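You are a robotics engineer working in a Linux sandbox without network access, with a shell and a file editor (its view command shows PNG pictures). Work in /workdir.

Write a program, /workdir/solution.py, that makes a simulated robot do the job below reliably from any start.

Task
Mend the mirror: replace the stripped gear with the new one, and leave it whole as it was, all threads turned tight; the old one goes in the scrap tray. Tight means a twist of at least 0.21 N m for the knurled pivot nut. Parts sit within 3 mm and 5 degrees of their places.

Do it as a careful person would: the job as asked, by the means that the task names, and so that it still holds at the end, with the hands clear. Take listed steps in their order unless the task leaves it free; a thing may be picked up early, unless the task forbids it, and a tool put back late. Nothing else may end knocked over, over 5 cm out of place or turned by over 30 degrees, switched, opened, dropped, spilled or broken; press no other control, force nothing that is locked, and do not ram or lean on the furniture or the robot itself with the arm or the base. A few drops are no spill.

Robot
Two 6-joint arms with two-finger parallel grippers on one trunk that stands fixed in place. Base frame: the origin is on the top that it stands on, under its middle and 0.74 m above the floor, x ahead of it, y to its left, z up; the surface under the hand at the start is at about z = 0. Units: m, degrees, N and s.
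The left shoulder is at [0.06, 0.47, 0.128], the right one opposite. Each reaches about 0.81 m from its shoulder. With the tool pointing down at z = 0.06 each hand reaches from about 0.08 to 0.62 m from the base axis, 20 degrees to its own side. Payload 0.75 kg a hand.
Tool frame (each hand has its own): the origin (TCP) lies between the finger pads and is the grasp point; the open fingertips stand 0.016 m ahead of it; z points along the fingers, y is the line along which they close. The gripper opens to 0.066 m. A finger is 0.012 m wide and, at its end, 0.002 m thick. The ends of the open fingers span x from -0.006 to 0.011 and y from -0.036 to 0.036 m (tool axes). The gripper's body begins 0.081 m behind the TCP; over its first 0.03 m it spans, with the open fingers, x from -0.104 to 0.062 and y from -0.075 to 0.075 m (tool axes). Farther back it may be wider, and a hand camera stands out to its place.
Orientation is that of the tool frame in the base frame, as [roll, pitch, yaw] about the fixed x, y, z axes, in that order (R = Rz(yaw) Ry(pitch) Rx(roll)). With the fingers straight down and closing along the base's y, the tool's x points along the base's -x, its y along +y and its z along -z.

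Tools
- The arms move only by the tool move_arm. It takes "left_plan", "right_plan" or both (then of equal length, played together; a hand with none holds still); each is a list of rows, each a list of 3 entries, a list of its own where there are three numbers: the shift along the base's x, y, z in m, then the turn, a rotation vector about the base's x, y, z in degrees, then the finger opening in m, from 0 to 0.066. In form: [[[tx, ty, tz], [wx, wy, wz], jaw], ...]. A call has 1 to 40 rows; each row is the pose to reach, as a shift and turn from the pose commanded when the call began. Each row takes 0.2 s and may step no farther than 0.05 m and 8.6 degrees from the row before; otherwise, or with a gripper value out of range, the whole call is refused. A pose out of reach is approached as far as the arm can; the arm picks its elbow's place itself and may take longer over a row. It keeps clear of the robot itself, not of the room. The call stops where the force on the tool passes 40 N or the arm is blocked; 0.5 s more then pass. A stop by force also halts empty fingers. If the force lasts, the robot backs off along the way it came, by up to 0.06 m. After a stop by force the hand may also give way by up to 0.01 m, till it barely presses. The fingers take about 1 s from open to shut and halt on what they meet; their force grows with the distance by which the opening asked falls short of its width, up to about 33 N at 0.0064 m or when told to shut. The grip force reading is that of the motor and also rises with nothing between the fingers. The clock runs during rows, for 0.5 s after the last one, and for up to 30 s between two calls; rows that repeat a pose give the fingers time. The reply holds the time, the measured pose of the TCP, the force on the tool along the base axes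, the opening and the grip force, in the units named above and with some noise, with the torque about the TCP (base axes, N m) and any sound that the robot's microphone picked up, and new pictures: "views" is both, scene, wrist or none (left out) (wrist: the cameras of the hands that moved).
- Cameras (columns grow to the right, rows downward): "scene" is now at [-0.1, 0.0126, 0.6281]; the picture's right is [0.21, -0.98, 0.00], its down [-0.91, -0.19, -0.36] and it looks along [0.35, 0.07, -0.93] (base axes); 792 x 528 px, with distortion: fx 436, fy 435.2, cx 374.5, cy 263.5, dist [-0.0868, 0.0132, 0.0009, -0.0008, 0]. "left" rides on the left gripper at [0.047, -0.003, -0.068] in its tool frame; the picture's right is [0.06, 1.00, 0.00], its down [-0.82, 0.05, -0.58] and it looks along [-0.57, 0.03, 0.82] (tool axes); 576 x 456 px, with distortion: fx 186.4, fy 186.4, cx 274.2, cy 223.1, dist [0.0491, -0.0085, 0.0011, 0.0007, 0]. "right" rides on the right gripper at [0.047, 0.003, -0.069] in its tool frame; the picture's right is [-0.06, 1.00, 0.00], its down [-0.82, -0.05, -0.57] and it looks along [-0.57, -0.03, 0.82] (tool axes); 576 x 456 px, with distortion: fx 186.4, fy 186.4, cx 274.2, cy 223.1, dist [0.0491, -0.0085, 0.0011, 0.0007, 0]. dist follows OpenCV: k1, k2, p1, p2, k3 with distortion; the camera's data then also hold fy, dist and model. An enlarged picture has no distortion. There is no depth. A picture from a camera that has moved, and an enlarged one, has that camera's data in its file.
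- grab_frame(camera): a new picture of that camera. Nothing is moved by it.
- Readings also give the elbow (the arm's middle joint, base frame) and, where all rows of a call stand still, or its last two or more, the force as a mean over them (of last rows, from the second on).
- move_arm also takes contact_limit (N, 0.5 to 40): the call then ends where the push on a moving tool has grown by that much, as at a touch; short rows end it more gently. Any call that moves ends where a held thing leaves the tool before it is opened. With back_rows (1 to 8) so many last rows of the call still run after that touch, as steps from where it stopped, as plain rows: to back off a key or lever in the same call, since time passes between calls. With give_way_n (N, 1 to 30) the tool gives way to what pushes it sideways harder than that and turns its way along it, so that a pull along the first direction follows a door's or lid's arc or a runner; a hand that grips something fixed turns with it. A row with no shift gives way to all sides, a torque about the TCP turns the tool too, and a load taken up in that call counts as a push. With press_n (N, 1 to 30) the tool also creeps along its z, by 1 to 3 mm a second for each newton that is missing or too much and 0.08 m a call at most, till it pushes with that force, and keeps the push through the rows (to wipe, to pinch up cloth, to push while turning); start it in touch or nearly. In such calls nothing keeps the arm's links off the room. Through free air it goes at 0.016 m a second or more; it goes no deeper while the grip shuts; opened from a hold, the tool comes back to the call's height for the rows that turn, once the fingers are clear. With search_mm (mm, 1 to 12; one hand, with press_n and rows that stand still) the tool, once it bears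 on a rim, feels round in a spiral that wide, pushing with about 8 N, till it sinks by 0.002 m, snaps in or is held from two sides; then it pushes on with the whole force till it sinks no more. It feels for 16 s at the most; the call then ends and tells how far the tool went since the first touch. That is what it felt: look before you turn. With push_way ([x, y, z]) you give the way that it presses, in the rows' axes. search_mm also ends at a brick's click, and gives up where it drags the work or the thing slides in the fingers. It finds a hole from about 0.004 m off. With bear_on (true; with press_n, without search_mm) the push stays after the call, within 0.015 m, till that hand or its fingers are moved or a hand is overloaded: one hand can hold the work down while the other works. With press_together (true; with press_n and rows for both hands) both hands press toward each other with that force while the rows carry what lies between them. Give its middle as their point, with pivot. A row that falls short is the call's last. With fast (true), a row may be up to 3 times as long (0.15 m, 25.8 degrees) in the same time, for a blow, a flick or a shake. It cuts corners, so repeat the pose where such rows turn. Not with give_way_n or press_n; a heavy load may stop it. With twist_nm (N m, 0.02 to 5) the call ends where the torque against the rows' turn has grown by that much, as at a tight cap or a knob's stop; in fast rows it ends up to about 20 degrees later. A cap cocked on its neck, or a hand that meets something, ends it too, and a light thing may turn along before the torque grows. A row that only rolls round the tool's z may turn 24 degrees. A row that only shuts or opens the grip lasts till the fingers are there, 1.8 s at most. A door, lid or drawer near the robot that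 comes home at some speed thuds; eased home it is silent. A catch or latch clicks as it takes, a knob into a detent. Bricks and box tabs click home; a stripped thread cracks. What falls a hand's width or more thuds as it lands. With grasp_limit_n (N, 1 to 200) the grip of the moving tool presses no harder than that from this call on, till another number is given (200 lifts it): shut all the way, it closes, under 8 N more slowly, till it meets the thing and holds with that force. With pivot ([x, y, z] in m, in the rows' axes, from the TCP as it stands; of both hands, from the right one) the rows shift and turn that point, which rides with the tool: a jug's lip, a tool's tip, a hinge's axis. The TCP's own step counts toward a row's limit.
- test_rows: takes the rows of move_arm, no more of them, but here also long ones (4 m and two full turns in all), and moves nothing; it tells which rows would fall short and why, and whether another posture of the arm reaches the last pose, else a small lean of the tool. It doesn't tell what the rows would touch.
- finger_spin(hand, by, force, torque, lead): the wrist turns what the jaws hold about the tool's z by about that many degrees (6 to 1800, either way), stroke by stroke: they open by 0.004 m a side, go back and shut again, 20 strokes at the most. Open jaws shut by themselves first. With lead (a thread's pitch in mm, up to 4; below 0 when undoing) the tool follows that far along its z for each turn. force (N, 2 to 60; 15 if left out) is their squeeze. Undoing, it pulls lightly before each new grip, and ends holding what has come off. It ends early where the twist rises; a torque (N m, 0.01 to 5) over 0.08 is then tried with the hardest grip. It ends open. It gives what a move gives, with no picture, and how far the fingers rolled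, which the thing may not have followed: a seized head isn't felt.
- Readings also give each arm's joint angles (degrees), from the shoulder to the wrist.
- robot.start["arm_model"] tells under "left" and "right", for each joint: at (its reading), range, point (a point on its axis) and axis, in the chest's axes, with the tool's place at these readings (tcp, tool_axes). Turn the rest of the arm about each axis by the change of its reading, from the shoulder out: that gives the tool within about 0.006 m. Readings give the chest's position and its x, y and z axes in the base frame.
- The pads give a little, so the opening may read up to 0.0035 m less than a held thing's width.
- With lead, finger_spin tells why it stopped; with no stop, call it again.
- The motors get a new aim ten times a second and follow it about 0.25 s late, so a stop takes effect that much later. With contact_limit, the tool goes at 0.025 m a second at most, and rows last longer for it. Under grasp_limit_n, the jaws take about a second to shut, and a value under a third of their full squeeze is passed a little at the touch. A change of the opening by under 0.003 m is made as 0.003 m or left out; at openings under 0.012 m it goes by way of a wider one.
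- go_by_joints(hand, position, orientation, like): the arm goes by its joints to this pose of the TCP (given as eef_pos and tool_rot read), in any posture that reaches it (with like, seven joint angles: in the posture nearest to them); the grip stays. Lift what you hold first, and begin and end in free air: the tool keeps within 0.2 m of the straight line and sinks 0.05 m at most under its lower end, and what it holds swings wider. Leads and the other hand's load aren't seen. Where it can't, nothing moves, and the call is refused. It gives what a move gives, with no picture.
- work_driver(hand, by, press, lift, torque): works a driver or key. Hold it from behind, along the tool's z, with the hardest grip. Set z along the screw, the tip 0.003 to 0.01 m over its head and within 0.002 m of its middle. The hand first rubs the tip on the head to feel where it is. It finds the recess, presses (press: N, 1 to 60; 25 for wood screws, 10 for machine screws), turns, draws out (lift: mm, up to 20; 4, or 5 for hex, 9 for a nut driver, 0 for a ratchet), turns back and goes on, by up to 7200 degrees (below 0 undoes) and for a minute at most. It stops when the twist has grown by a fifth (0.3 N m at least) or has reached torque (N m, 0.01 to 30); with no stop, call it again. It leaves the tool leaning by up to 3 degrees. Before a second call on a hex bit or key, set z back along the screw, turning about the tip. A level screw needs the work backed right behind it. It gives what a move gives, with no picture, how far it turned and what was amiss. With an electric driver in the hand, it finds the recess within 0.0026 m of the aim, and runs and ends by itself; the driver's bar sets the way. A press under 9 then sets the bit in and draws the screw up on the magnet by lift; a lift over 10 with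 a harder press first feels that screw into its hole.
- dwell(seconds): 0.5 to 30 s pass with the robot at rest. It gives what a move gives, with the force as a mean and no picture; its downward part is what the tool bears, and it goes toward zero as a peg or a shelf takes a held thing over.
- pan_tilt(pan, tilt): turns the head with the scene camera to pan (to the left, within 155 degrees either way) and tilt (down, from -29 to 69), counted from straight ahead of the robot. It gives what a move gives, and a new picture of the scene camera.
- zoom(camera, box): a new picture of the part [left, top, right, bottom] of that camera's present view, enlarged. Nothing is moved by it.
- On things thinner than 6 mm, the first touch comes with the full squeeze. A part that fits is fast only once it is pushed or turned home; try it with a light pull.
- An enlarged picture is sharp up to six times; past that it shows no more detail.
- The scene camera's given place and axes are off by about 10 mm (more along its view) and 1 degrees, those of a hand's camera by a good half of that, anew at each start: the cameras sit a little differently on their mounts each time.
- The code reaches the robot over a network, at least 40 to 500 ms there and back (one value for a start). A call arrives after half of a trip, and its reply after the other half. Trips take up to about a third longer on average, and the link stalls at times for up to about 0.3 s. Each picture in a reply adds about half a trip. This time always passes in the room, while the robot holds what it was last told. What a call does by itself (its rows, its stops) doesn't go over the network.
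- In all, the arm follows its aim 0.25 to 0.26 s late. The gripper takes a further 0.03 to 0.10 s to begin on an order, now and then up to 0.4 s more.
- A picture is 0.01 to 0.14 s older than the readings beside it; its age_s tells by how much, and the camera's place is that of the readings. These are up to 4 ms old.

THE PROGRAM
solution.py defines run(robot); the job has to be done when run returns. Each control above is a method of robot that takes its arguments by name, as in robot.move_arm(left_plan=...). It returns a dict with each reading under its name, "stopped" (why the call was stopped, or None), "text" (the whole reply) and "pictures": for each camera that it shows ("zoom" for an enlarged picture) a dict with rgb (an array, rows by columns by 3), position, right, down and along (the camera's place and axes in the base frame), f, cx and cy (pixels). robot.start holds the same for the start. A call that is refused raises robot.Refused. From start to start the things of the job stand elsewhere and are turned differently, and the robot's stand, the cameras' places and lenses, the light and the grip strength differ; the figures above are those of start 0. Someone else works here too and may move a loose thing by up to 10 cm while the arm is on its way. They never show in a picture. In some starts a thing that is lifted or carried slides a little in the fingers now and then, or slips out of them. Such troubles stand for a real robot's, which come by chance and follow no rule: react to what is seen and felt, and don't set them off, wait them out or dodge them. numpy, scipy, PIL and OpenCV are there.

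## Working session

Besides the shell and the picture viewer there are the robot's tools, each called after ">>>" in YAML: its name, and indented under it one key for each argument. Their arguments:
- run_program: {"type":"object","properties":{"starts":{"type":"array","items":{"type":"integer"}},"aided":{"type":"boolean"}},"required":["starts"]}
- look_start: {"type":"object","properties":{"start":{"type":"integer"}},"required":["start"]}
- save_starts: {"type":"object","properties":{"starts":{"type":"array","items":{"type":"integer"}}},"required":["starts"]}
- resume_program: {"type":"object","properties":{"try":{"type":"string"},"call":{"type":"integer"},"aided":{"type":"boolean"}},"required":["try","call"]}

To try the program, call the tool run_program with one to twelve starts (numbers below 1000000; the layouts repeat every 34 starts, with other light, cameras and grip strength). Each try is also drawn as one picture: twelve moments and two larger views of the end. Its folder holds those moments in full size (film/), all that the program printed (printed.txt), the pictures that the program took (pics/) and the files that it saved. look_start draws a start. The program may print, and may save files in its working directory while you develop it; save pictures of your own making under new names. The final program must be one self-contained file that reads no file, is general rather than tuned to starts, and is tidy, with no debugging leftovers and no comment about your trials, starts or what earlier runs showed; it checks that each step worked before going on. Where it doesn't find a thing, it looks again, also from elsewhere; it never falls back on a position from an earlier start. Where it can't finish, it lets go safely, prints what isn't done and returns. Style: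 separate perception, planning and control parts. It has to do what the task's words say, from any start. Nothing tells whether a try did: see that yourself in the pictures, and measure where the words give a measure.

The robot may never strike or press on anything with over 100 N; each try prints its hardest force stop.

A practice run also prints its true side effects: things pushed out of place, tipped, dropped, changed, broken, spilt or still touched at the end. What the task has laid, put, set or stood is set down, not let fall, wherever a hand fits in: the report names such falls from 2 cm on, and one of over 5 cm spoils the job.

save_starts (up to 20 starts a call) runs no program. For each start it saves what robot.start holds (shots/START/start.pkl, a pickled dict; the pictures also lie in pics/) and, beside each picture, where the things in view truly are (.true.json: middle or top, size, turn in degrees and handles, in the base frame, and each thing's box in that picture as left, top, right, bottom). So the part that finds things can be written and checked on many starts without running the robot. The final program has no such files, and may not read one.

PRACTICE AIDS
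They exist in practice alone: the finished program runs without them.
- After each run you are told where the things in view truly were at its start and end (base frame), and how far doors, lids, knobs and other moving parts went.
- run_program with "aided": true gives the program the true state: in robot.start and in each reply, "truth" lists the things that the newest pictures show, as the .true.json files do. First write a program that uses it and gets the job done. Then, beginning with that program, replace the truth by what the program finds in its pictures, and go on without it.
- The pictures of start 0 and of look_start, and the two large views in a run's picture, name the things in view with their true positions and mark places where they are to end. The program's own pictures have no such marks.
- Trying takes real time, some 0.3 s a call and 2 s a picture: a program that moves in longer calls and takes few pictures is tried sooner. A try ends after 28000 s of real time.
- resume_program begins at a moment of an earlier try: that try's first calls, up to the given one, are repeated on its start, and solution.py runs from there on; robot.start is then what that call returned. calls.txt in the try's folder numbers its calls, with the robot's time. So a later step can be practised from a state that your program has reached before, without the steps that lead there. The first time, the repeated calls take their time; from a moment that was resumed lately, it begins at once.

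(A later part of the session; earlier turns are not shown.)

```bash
            self.bench.tray = tray
        return tray is not None

    def calibrate(self, hand, at_post):
        """Learn how the hand's camera sits, and from a view of the mirror how the arm's readings are off."""
        bench, known = self.bench, levelled(self.bench.mirror)
        if hand.calibrated:
            return
        away = np.sign(known[:2, 1] @ known[:2, 3])
        view = hanging([0, 0, 0], np.pi) if at_post else hanging([0, 0.09 * away, 0], away * np.pi / 2)
        hand.travel(lifted(hand.chain, known @ view, 0.28))
        if not hand.calibrate_camera():
            raise Trouble(f"the {hand.name} camera does not show the fingers")
        shot = hand.look(place(known, grid([-0.135, 0.12], [-0.08, 0.08], [0.0, 0.11])))
        fit = find_mirror(shot, known, bench.mounted, 0.03)
        note("find mirror", hand.name, fit, known)
        if fit.support < 0.5:
            raise Trouble(f"the {hand.name} camera does not find the mirror")
        seen = hand.level_by(fit.frame, known, 0.01 if at_post else 0.002)
        if at_post:
            bench.mirror = seen
            self.sight_post(hand)
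            bench.mirror = hand.level_by(bench.mirror, known, 0.01)
        hand.calibrated = True

    def sight_post(self, hand, covered=None):
        """Go over the post and refine the mirror's pose from there; returns the closest shot."""
        bench = self.bench
        covered = COVER in bench.mounted if covered is None else covered
        hand.travel(bench.mirror @ hanging([0.016, 0, 0.21] if covered else [0, 0, 0.18], np.pi))
        shots = [hand.look(place(bench.mirror, grid([-0.10, 0.10], [-0.065, 0.065], [0.01, 0.09])), past_load=True)]
        if not covered:
            shots.append(hand.see(raised(bench.mirror, 0.07), 0.028, 0.075))
        fit = fit_mirror(shots, bench.mirror, bench.mounted)
        note("sight post", "", fit, bench.mirror)
        if fit.support < 0.4:
            raise Trouble("the hand's camera has lost the mirror")
        bench.mirror = fit.frame
        return shots[-1]

    def viewpoints(self):
        """Wide shots of the table, each with the means to enlarge a part of it: from the head, then from the hands."""
        shot = self.overview()
        self.look_round(shot)
        yield shot, lambda points: Shot(self.link.call("zoom", camera="scene", box=zoom_box(shot, points))["pictures"]["zoom"])
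        for hand in sorted(self.hands, key=lambda hand: hand.resting):
            side = np.sign(hand.chain.shoulder[1])
            for x, y, heading in ((0.30, 0.30, 0), (0.30, 0.08, 0), (0.03, 0.22, np.pi), (0.20, 0.15, side * np.pi / 2)):
                if hand.load is None and hand.calibrated:
                    hand.jaw = WIDE_OPEN
                    hand.travel(lifted(hand.chain, hanging([x, side * y, 0], heading), 0.30))
                    yield hand.look(), hand.look

    def search(self, part):
        """Look for a part all over the table."""
        bench = self.bench
        bench.lying.pop(part, None)
        for shot, enlarge in self.viewpoints():
            for guess in spot_likely_places(shot, part, bench.obstacles())[:5]:
                close = enlarge(place(guess, space_over(part.body.half[0] + 0.03, part.height)))
                fit = find_part(close, part, guess, 0.025)
                note("search", part.name, fit, guess, guess[:3, 3])
                if fit.support > 0.6:
                    bench.lying[part] = levelled(fit.frame)
                    return
        raise Trouble(f"the {part.name} is not to be found")
E
cat > src/f2_porter.py <<'E'


class Porter:
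    """Moves parts about on the table."""

    def __init__(self, bench, lookout):
        self.bench, self.lookout = bench, lookout

    def set_down(self, hand, tool):
        """Stand the load where it is at this pose of the tool, and draw the hand away."""
        part = hand.load
        hand.line_to(raised(tool, 0.022))
        hand.settle(raised(tool, 0.012), 0.002, 1)
        height = hand.feel_down(raised(tool, -0.024)) - 0.024
        note("rest", part.name, height)
        if not -0.018 < height < 0.010:
            raise Trouble(f"the {part.name} found no flat place to stand on")
        hand.relax()
        self.bench.lying[part] = hand.let_go()
        hand.rise(part.height + 0.015)

    def park(self, hand, taker=None, leans=UPRIGHT_ONLY):
        """Stand the load on bare table, where this hand or another can take it again."""
        self.lookout.look_round()
        tool = plan_parking(self.bench, hand.chain, hand.load, hand.grip, taker and taker.chain, leans)
        frame = tool @ hand.grip
        hand.travel(raised(tool, 0.04))
        hand.see_load()
        self.set_down(hand, levelled(frame) @ inverse(hand.grip))

    def pick_up(self, hand, part, leans):
        """Take a part from the table, looking at it twice on the way down."""
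        bench = self.bench
        hand.jaw = part.opening
        tool = plan_grasp(hand.chain, part, bench.lying[part], bench.obstacles(part), leans).tool
        hand.travel(lifted(hand.chain, tool, tool[2, 3] + 0.09))
        for within in (0.025, 0.008):
            frame = bench.lying.pop(part)
            fit = find_part(hand.see(frame, part.body.half[0] + within, part.height), part, frame, within)
            note("find", part.name, fit, frame)
            if fit.support < 0.5:
                raise Trouble(f"the {part.name} is not where it was")
            bench.lying[part] = upright(fit.frame[:3, 3], heading_of(fit.frame if part is COVER else frame))
            tool = bench.lying[part] @ inverse(frame) @ tool
            if clearances(hand.chain, [hand.chain.joints(tool)], hand.shape, bench.obstacles(part))[0] < 0.001:
                raise Trouble(f"the hand has no room at the {part.name}")
            hand.line_to(raised(tool, part.height - part.grip_height + 0.012))
        hand.line_to(tool, 0.008)
        hand.settle(tool, 0.0008, 2)
        hand.close_on(part, upright(fit.frame[:3, 3], heading_of(fit.frame)))
        del bench.lying[part]
        hand.rise(0.025)
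        hand.see_load()

    def fetch(self, hand, part, leans=UPRIGHT_ONLY):
        """Get a part into this hand; where it cannot take it as it stands, it is first moved to a better place."""
        bench = self.bench

        def grasp(taker, allowed):
            return plan_grasp(taker.chain, part, bench.lying[part], bench.obstacles(part), allowed)

        if hand.partner.load is not part and grasp(hand, leans).room < LEAST_ROOM:
            carrier = max((hand, hand.partner), key=lambda carrier: grasp(carrier, ANY_LEAN).merit)
            if grasp(carrier, ANY_LEAN).room < 0.001:
                del bench.lying[part]
                raise Trouble(f"no hand can get at the {part.name}")
            self.lookout.calibrate(carrier, at_post=False)
            self.pick_up(carrier, part, ANY_LEAN)
        for carrier in (hand, hand.partner):
            if carrier.load is part:
                self.park(carrier, hand, leans)
        self.lookout.calibrate(hand, at_post=False)
        self.pick_up(hand, part, leans)

    def lay_in_tray(self, hand):
        """Lay the load in the tray, which is looked at again from right above, and see that it lies there."""
        bench, part = self.bench, hand.load
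        self.lookout.look_round()
        for _ in range(4):
            if bench.tray is None:
                break
            expected, tool = bench.tray, plan_scrapping(bench, hand.chain, part, hand.grip)
            hand.travel(lifted(hand.chain, tool, 0.12))
            if not self.lookout.note_tray(hand.look(past_load=True)):
                bench.tray = None
                hand.rest()
                self.lookout.look_round()
            elif length((bench.tray - expected)[:3, 3]) < 0.025:
                hand.see_load()
                tool = plan_scrapping(bench, hand.chain, part, hand.grip)
                hand.travel(raised(tool, 0.05))
                self.set_down(hand, tool)
                return self.check_in_tray(hand, part)
        raise Trouble("the scrap tray is not to be found")

    def check_in_tray(self, hand, part):
        bench = self.bench
        hand.rise(0.07)
        self.lookout.note_tray(hand.look())
        guess = raised(levelled(bench.lying.pop(part)), TRAY_FLOOR)
        fit = find_part(hand.see(guess, part.radius + 0.025, part.height), part, guess, 0.025)
        inside = place(inverse(bench.tray), fit.frame[:3, 3])
        note("in tray", fit, guess, inside)
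        if fit.support < 0.5 or np.any(abs(inside) > TRAY.half - [0.012, 0.012, 0.0]):
            raise Trouble(f"the {part.name} is not to be seen in the tray")
E
cat > src/f3_fitter.py <<'E'


class Fitter:
    """Works at the post with one hand."""

    PITCH = 0.00175
    NUT_FREE = 0.127
    NUT_OPENING = 0.042
    LIGHT_GRIP = 12
    AIMED_TWIST, LEAST_TWIST = 0.30, 0.235
    HOPS = [np.zeros(3)] + [about_z(angle) @ [0.002, 0, 0] for angle in np.array([0, 180, 60, 240, 120, 300]) * DEG]

    def __init__(self, hand, bench, lookout):
        self.hand, self.bench, self.lookout = hand, bench, lookout

    def frame_at(self, part, height):
        """A part's pose at a height on the post."""
        return self.bench.mirror @ raised(part.mounted, height - part.seat)

    @property
    def load_height(self):
        return (inverse(self.bench.mirror) @ self.hand.pose @ self.hand.grip)[2, 3]

    def sight(self, part):
        """Look down on the post with open fingers; returns the height at which the part shows on it, or None."""
        self.hand.jaw = part.opening
        shot = self.lookout.sight_post(self.hand, covered=part is COVER)
        height = height_on_post(shot, self.bench.mirror, part)
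        return part.seat if height is not None and abs(height - part.seat) < 0.0025 else height

    # ---- Taking parts off

    def take_off(self, part):
        hand = self.hand
        height = self.sight(part) or part.seat
        frame = self.frame_at(part, height)
        tool = frame @ tool_on(part, np.pi)
        hand.line_to(raised(tool, part.height - part.grip_height + 0.006), 0.015)
        hand.line_to(tool, 0.01)
        if part is NUT:
            self.unscrew(height)
        else:
            hand.settle(tool, 0.0008, 2)
            hand.close_on(part, frame)
        self.bench.mounted.remove(part)
        hand.rise(POST_TOP + 0.014 - self.load_height, 0.008)
        hand.see_load()

    def regrip_nut(self, roll, height, force):
        """Let go of the nut, turn the hand to a roll angle, and take the nut again."""
        hand, frame = self.hand, self.frame_at(NUT, height)
        if hand.load is not None:
            hand.let_go(self.NUT_OPENING)
        hand.roll_to(roll)
        hand.settle(frame @ tool_on(NUT, heading_of(inverse(frame) @ hand.pose)), 0.0008, 2)
        hand.close_on(NUT, frame, force)

    def nut_comes_up(self):
        """Whether the held nut follows a light pull."""
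        hand, start = self.hand, self.hand.pose
        hand.line_to(raised(start, 0.006), 0.003, free=False)
        risen = hand.pose[2, 3] - start[2, 3]
        note("pull", risen, hand.push)
        if risen < 0.0035:
            hand.relax()
        return risen >= 0.0035

    def unscrew(self, height):
        hand = self.hand
        low, high = plan_strokes(hand.chain, hand.pose, self.bench.obstacles(NUT))
        for _ in range(int(12 * 2 * np.pi / (high - low))):
            self.regrip_nut(high, height, hand.FULL_GRIP)
            hand.roll_to(low)
            if hand.twist > -0.22:
                height = min(self.NUT_FREE, height + (high - low) / (2 * np.pi) * self.PITCH)
            hand.grip = inverse(hand.pose) @ self.frame_at(NUT, height)
            note("stroke", height, hand.twist, quiet=True)
            if height > self.NUT_FREE - 0.002 and self.nut_comes_up():
                return
        raise Trouble("the nut does not come off")

    # ---- Putting parts on

    def tool_for(self, height):
        """The tool's pose that has its load on the post at a height."""
        part, held = self.hand.load, inverse(self.hand.grip)
        heading = 0.0 if part is COVER else np.pi - heading_of(held)
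        return self.frame_at(part, height) @ upright([0, 0, 0], heading) @ held

    def holds_squarely(self):
        """Whether the load sits in the fingers well enough to be put on."""
        part, held = self.hand.load, inverse(self.hand.grip)
        miss = difference(held, tool_on(part, heading_of(held)))
        slack = 1.0 if part is NUT else 2.0
        note("square", miss)
        return length(miss[3:5]) < 0.002 * slack and -0.0025 < miss[5] < 0.003 * slack and tilt_of(held) < 4 * DEG * slack

    def bring_over_post(self):
        hand = self.hand
        hand.travel(self.tool_for(POST_TOP + 0.014))
        hand.see_load()
        return self.holds_squarely()

    def feed_down(self, start, end):
        """Lower the load over the post to a height, trying to the sides where it is held up."""
        hand, height = self.hand, start
        for hop in self.HOPS:
            above = shifted(self.tool_for(height), hop)
            hand.line_to(above, 0.012)
            hand.settle(above, 0.0005, 4)
            hand.feel_down(shifted(self.tool_for(end - 0.010), hop), hand.FIRM)
            note("fed", round(1e3 * (self.load_height - end), 1), hand.push, difference(hand.pose, self.tool_for(self.load_height)))
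            if self.load_height < end + 0.0025:
                return
            height = self.load_height + 0.004
        raise Trouble(f"the {hand.load.name} does not go down the post")

    def put_on(self, part):
        hand = self.hand
        if part is NUT:
            self.feed_down(POST_TOP + 0.004, self.NUT_FREE)
            self.screw_on()
        else:
            self.link_sounds = len(hand.link.sounds)
            self.feed_down(0.078 if part is COVER else POST_TOP + 0.004, part.seat)
            hand.relax()
            self.bench.mounted.append(part)
        hand.let_go()
        hand.line_to(self.frame_at(part, max(POST_TOP, part.seat + part.height) + 0.012) @ tool_on(NUT, heading_of(inverse(self.bench.mirror) @ hand.pose)), 0.015)
        if self.sight(part) not in (None, part.seat):
            raise Trouble(f"the {part.name} is not down on its seat")
        if part is COVER and "snap" not in hand.link.sounds[self.link_sounds:]:
            self.press_cover()

    def screw_on(self):
        """Start the nut under a light push, run it down with a light grip, and tighten it."""
        hand = self.hand
        low, high = plan_strokes(hand.chain, hand.pose, self.bench.obstacles())
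        hand.roll_to(high)
        self.bench.mounted.append(NUT)
        height, idle = self.NUT_FREE, []
        hand.relax()
        while height > NUT.seat - 3 * self.PITCH:
            self.regrip_nut(low, max(height, NUT.seat), self.LIGHT_GRIP)
            steps = 1 if height > NUT.seat + 2 * self.PITCH else 4
            for _ in range(steps):
                hand.roll_by((high - low) / steps)
                height -= (high - low) / steps / (2 * np.pi) * self.PITCH
                note("run", height, hand.twist, quiet=True)
                if len(idle) > 2 and hand.twist > np.median(idle) + 0.09:
                    if self.tighten(low, np.median(idle)):
                        return
                    break
                idle.append(hand.twist)
        raise Trouble("the nut does not get tight")

    def tighten(self, roll, idle):
        """Turn the nut on in small steps with the full grip; returns whether it took the twist that makes it tight."""
        hand, most = self.hand, 0.0
        self.regrip_nut(roll, NUT.seat, hand.FULL_GRIP)
        for _ in range(16):
            hand.roll_by(2 * DEG)
            twist = hand.twist - idle
            if twist > self.LEAST_TWIST - 0.03:
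                twist = hand.steady_twist() - idle
                most = max(most, twist)
            note("tighten", twist, float(idle))
            if most > self.AIMED_TWIST:
                break
        return most > self.LEAST_TWIST

    def press_cover(self):
        """Press on the cover with the fingertips until it snaps home."""
        hand, heard = self.hand, len(self.hand.link.sounds)
        hand.jaw = 0.016
        for along in (0.004, 0.028, -0.020):
            top = self.frame_at(COVER, COVER.seat) @ hanging([along, 0, COVER.height + TIP_AHEAD], np.pi)
            hand.line_to(raised(top, 0.008))
            for depth in np.arange(0.0, 0.024, 0.002):
                hand.lower_to(raised(top, -depth))
                if "snap" in hand.link.sounds[heard:] or hand.push > 32:
                    break
            note("pressed", float(depth), hand.push)
            hand.line_to(raised(top, 0.008), 0.006)
            if "snap" in hand.link.sounds[heard:] and self.sight(COVER) == COVER.seat:
                return
        raise Trouble("the cover does not snap home")
E
cat > src/g_repair.py <<'E'


class Repair:
    """The steps of the repair. Each picks up from wherever a failed attempt has left things."""

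    ATTEMPTS = 6

    def __init__(self, robot):
        self.link, self.bench = Link(robot), Bench()
        self.hands = [Hand(self.link, name, self.bench) for name in ("left", "right")]
        self.hands[0].partner, self.hands[1].partner = self.hands[::-1]
        self.lookout = Lookout(self.link, self.bench, self.hands)
        self.porter = Porter(self.bench, self.lookout)
        self.fitter = None

    def steps(self):
        yield "look over the bench", self.get_ready
        for part in (COVER, NUT, SPRING, RING, OLD_GEAR):
            yield f"take off the {part.name}", partial(self.remove, part)
        yield "lay the stripped gear in the scrap tray", self.scrap
        for part in (NEW_GEAR, RING, SPRING, NUT, COVER):
            yield f"put on the {part.name}", partial(self.install, part)
        yield "clear the hands", self.stand_clear

    def get_ready(self):
        if self.fitter is None:
            self.lookout.survey()
            hand = min(self.hands, key=lambda hand: place(inverse(self.bench.mirror), hand.chain.shoulder)[0])
            self.fitter = Fitter(hand, self.bench, self.lookout)
        self.lookout.calibrate(self.fitter.hand, at_post=True)
        self.lookout.search(NEW_GEAR)

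    def locate(self, part):
        """Make sure that a part's whereabouts are known; one that fell may have come down on the post."""
        bench = self.bench
        if part in bench.mounted or part in bench.lying or any(hand.load is part for hand in self.hands):
            return
        dropped_at, bench.dropped_at = bench.dropped_at, None
        if dropped_at is not None and length((dropped_at - bench.mirror)[:2, 3]) < 0.04 and self.fitter.sight(part):
            bench.mounted.append(part)
        else:
            self.lookout.search(part)

    def remove(self, part):
        hand = self.fitter.hand
        self.locate(part)
        if part in self.bench.mounted:
            self.fitter.take_off(part)
        if hand.load is part and part is not OLD_GEAR:
            self.porter.park(hand)

    def scrap(self):
        hand = self.fitter.hand.partner
        if self.bench.tray is not None:
            hand = min(self.hands, key=lambda hand: length(hand.chain.shoulder - self.bench.tray[:3, 3]))
        self.remove(OLD_GEAR)
        if hand.load is None:
            self.porter.fetch(hand, OLD_GEAR, ANY_LEAN)
        self.porter.lay_in_tray(hand)

    def install(self, part):
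        hand = self.fitter.hand
        self.locate(part)
        if part in self.bench.mounted:
            self.fitter.take_off(part)
        if hand.load is None:
            self.porter.fetch(hand, part)
        if not self.fitter.bring_over_post():
            self.porter.park(hand)
            raise Trouble(f"the {part.name} sat askew in the fingers")
        self.fitter.put_on(part)

    def stand_clear(self):
        for hand in self.hands:
            hand.rest()

    def back_off(self):
        """Draw the hands straight up from whatever they were at; a part that is on the post stays there."""
        for hand in self.hands:
            if not hand.resting:
                hand.anchor()
                if hand.load in self.bench.mounted:
                    hand.let_go()
                over_post = length((hand.pose - self.bench.mirror)[:2, 3]) < 0.05
                hand.rise(max(0.0, (0.22 if over_post else 0.12) - hand.pose[2, 3]))

    def attempt(self, step):
        for attempts_left in reversed(range(self.ATTEMPTS)):
            try:
                if attempts_left < self.ATTEMPTS - 1 and self.bench.mirror is not None:
                    self.back_off()
                return step()
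            except Trouble as trouble:
                note("TROUBLE", trouble)
                if not attempts_left:
                    raise

    def give_up(self):
        """Set down what the hands hold, and take them out of the way."""
        if self.bench.mirror is None:
            return
        with suppress(Trouble):
            self.back_off()
        for hand in self.hands:
            with suppress(Trouble):
                if hand.load is not None:
                    self.porter.park(hand)
                hand.rest()

    def carry_out(self):
        steps = list(self.steps())
        for index, (name, step) in enumerate(steps):
            mark(self, name, index)
            try:
                self.attempt(step)
            except Trouble as trouble:
                self.give_up()
                print(f"Stopped: {trouble}. Not done: {'; '.join(name for name, _ in steps[index:])}.")
                return
        print("The mirror is mended, and the stripped gear lies in the scrap tray.")


def run(robot):
    Repair(robot).carry_out()
E
sed -i 's/^from copy import copy/from contextlib import suppress\nfrom copy import copy/; s/^from dataclasses import dataclass/from dataclasses import dataclass\nfrom functools import partial/' src/a_base.py
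python3 - <<'E'
p='/workdir/dev/rec.py'; s=open(p).read()
a=s.index('def note(*a):')
s=s[:a]+'''FULL = []
def note(*a, quiet=False):
    out = []; a = list(a)
    while a:
        x = a.pop(0)
        if isinstance(x, Fit): out.append('%.2f/%d' % (x.support, x.seen)); out.append(fmt(difference(x.frame, a.pop(0))) if a else '')
        elif isinstance(x, np.ndarray) and x.shape == (6,): out.append(fmt(x))
        elif isinstance(x, float): out.append('%.4f' % x)
        else: out.append(str(x))
    line = '[%d] ' % (len(LOG) + BASE[0]) + ' '.join(out); FULL.append(line)
    if out[0] == 'TROUBLE': print(TAG[0], line)
_PARTS = {p.name: p for p in (OLD_GEAR, NEW_GEAR, RING, SPRING, NUT, COVER)}
_KEYS = ('aim', 'jaw', 'offsets', 'sag', 'mount', 'grip', 'anchored', 'resting', 'calibrated')
def mark(job, tag, index=0):
    b = job.bench; TAG[0] = tag; FULL.append('== %s call %d t %s' % (tag, len(LOG) + BASE[0], job.link.readings['clock']))
    if job.fitter is None: return
    STATES[len(LOG) + BASE[0]] = _pk.dumps(dict(index=index, fitter=job.fitter.hand.name, mirror=b.mirror, tray=b.tray, clutter=[(s.frame, s.half, s.round, s.bevel) for s in b.clutter], bare=np.packbits(b.bare),
        mounted=[p.name for p in b.mounted], lying={p.name: f for p, f in b.lying.items()},
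        hands=[dict({k: getattr(h, k) for k in _KEYS}, load=h.load and h.load.name) for h in job.hands]))
def restore(job, call, text):
    d = _pk.loads(_b64.b64decode(text)); b = job.bench; BASE[0] = call
    b.mirror, b.tray, b.clutter, b.bare = d['mirror'], d['tray'], [Solid(*s) for s in d['clutter']], np.unpackbits(d['bare'])[:len(WORK_AREA)] > 0
    b.mounted = [_PARTS[n] for n in d['mounted']]; b.lying = {_PARTS[n]: f for n, f in d['lying'].items()}
    for h, s in zip(job.hands, d['hands']):
        h.__dict__.update(s); h.load = s['load'] and _PARTS[s['load']]
        if h.name == d['fitter']: job.fitter = Fitter(h, b, job.lookout)
    return d['index']
def run(robot):
    job = Repair(robot)
    try:
        if 'RESUME' in globals():
            index = restore(job, *RESUME); steps = list(job.steps()); job.steps = lambda: steps[index:globals().get('UNTIL')]
        job.carry_out()
    finally:
        dump(); open('notes.txt', 'w').write('\\n'.join(FULL) + '\\n')
'''
s=s.replace("""    if r.get('stopped'): print('   [%d] stop: %s' % (len(LOG) + BASE[0], str(r['stopped'])[:150]))
    if r.get('heard'): print('   [%d] sound: %s' % (len(LOG) + BASE[0], r['heard']))""","""    if r.get('stopped'): note('STOP', str(r['stopped'])[:150])
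    if r.get('heard'): note('SOUND', r['heard'])""")
open(p,'w').write(s)
p='/workdir/dev/ld.py'; s=open(p).read()
s=s.replace("def note(*a):\n    if not QUIET[0]:","def note(*a,quiet=False):\n    if not QUIET[0] and not quiet:")
open(p,'w').write(s)
E
./build.sh dev/rec.py && python3 -m pyflakes solution.py 2>/dev/null; python3 -c "import solution"
cat > dev/t_plan.py <<'E'
from ld import *
QUIET[0]=True
for s in map(int,sys.argv[1:]):
    T={}
    for c in('scene','left','right'):
        for t in json.load(open(f'../shots/{s}/pics/000_{c}.true.json'))['things']: T[t['name']]=t
    S=Shot(pic(f'../shots/{s}/pics/000_scene')); b=Bench(); b.mirror=spot_mirror(S,[COVER]); B=spot_board(S,b.mirror); b.clutter=[] if B is None else [x.moved(B) for x in BOARD]
    sh,ba=spot_bare_table(S); b.bare=sh&ba; b.tray=spot_tray(S,b.mirror); b.lying[NEW_GEAR]=upright(np.r_[T['new gear']['centre'][:2],0])
    K=sorted([Kinematics(1),Kinematics(-1)],key=lambda k:place(inverse(b.mirror),k.shoulder)[0]); t0=time.time(); out=[]
    try:
        post=b.mirror@hanging([0,0,.18],np.pi)
        for part in(COVER,NUT,SPRING,RING,OLD_GEAR):
            if part is NUT: out.append(str(np.degrees(plan_strokes(K[0],b.mirror@NUT.mounted@tool_on(NUT,np.pi),b.obstacles(NUT))).round()))
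            b.mounted.remove(part); grip=inverse(tool_on(part,np.pi)); tool=plan_parking(b,K[0],part,grip,*((K[1],ANY_LEAN) if part is OLD_GEAR else()))
            route(K[0],b.mirror@raised(part.mounted,.146-part.seat)@tool_on(part,np.pi),raised(tool,.04),loaded_shape(part,grip,2*part.radius),b.obstacles())
            b.lying[part]=tool@grip; out.append('%.2f,%.2f'%tuple(b.lying[part][:2,3]))
        g=plan_grasp(K[1],OLD_GEAR,b.lying[OLD_GEAR],b.obstacles(OLD_GEAR),ANY_LEAN); grip=inverse(g.tool)@b.lying.pop(OLD_GEAR); out.append('take %.0fmm %.0f'%(g.room*1e3,np.degrees(tilt_of(g.tool))))
        tool=plan_scrapping(b,K[1],OLD_GEAR,grip); out.append('tray %.0fmm %.0f/%.0f'%(1e3*clearances(K[1],[K[1].joints(tool)],loaded_shape(OLD_GEAR,grip,.058),b.obstacles())[0],np.degrees(tilt_of(tool)),np.degrees(tilt_of(tool@grip))))
        route(K[1],raised(g.tool,.025),lifted(K[1],tool,.12),loaded_shape(OLD_GEAR,grip,.04),b.obstacles())
        for part in(NEW_GEAR,RING,SPRING,NUT,COVER):
            g=plan_grasp(K[0],part,b.lying[part],b.obstacles(part)); out.append('%.0f'%(g.room*1e3))
            if g.room<.004: out.append(str([round(1e3*plan_grasp(k,part,b.lying[part],b.obstacles(part),ANY_LEAN).room) for k in K]))
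            del b.lying[part]
    except Trouble as e: out.append(str(e))
    print(s,*out,'%.0fs'%(time.time()-t0))
E
cd dev && python3 t_plan.py $(seq 0 19)
```

```text
0 -0.02,0.18 [-100.  120.] 0.22,0.28 0.00,0.30 0.14,0.30 0.28,0.06 take 30mm 0 tray 18mm 30/30 15 26 23 27 30 1s
1 0.00,0.18 [-90. 130.] 0.22,0.28 0.12,0.28 0.30,0.34 0.32,-0.02 take 30mm 0 tray 7mm 15/15 28 30 28 25 30 2s
2 -0.06,0.20 [-160.   50.] 0.14,0.22 -0.02,0.30 0.22,0.38 there is no room on the table for the stripped gear 2s
3 -0.02,0.18 [-100.  120.] 0.10,0.28 0.00,0.28 0.28,0.30 0.28,0.00 take 27mm 0 tray 19mm 15/15 22 30 30 27 30 1s
4 -0.04,0.18 [-100.  120.] 0.24,0.26 0.14,0.28 0.22,0.36 0.26,0.04 take 28mm 0 tray 19mm 0/0 7 30 28 29 30 1s
5 0.02,-0.18 [-130.   90.] 0.26,-0.32 0.06,-0.28 0.32,-0.24 0.34,-0.02 take 30mm 0 tray 6mm 15/15 -4 [4, -1000] 25 26 28 30 2s
6 0.20,-0.32 [-130.   90.] 0.02,-0.20 0.00,-0.30 0.32,-0.28 0.32,-0.02 take 30mm 0 tray 10mm 30/30 -6 [8, -1000] 25 23 24 30 2s
7 0.26,0.28 [-100.  120.] -0.02,0.16 0.14,0.28 0.24,0.40 0.26,0.06 take 9mm 0 tray 19mm 0/0 24 25 24 30 30 2s
8 -0.02,0.18 [-100.  120.] -0.04,0.30 0.14,0.28 0.28,-0.02 0.26,0.04 take 9mm 0 tray 19mm 15/15 23 12 28 24 30 2s
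9 -0.02,0.18 [-100.  120.] 0.16,0.32 0.06,0.28 0.24,0.42 there is no room on the table for the stripped gear 1s
10 0.20,-0.24 [-40.  70.] -0.02,-0.30 -0.02,-0.16 0.22,-0.36 0.24,-0.02 take 29mm 0 tray 20mm 15/15 23 27 28 24 30 2s
11 0.06,-0.18 [-140.   80.] 0.22,-0.34 0.08,-0.28 0.32,-0.34 0.40,-0.06 take 30mm 15 tray 17mm 15/0 28 30 26 25 30 2s
12 -0.04,0.22 [-100.  120.] 0.26,0.26 0.26,0.38 0.26,0.18 0.28,-0.02 take 30mm 0 tray 18mm 0/0 -9 [-9, -30] 30 30 24 30 1s
13 -0.02,0.18 [-100.  120.] 0.20,0.28 -0.02,0.30 0.24,0.38 0.26,0.04 take 28mm 0 tray 16mm 30/30 18 30 26 28 30 2s
14 0.00,-0.18 [-130.   90.] 0.24,-0.28 0.14,-0.28 0.22,-0.38 0.30,-0.06 take 30mm 0 tray 18mm 15/15 1 [30, 30] 29 28 25 30 2s
15 0.06,0.20 [-100.  120.] 0.26,0.32 -0.04,0.18 0.16,0.32 0.30,-0.06 take 12mm 0 tray 11mm 30/30 30 26 30 30 30 4s
16 0.06,-0.18 [-140.   80.] 0.28,-0.32 0.18,-0.32 -0.02,-0.28 0.38,-0.08 take 30mm 30 tray 18mm 15/15 30 29 28 23 30 3s
17 0.02,-0.18 [-130.   90.] 0.18,-0.30 0.08,-0.28 0.24,-0.40 0.34,-0.08 take 30mm 15 tray 16mm 15/0 30 30 28 30 30 1s
18 -0.02,0.18 [-100.  120.] -0.04,0.30 0.14,0.28 0.24,0.44 there is no room on the table for the stripped gear 2s
19 0.02,-0.26 [-140.   80.] 0.32,-0.42 0.34,-0.30 -0.04,-0.14 0.36,-0.04 take 30mm 15 tray 17mm 15/0 12 22 30 30 30 2s
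```

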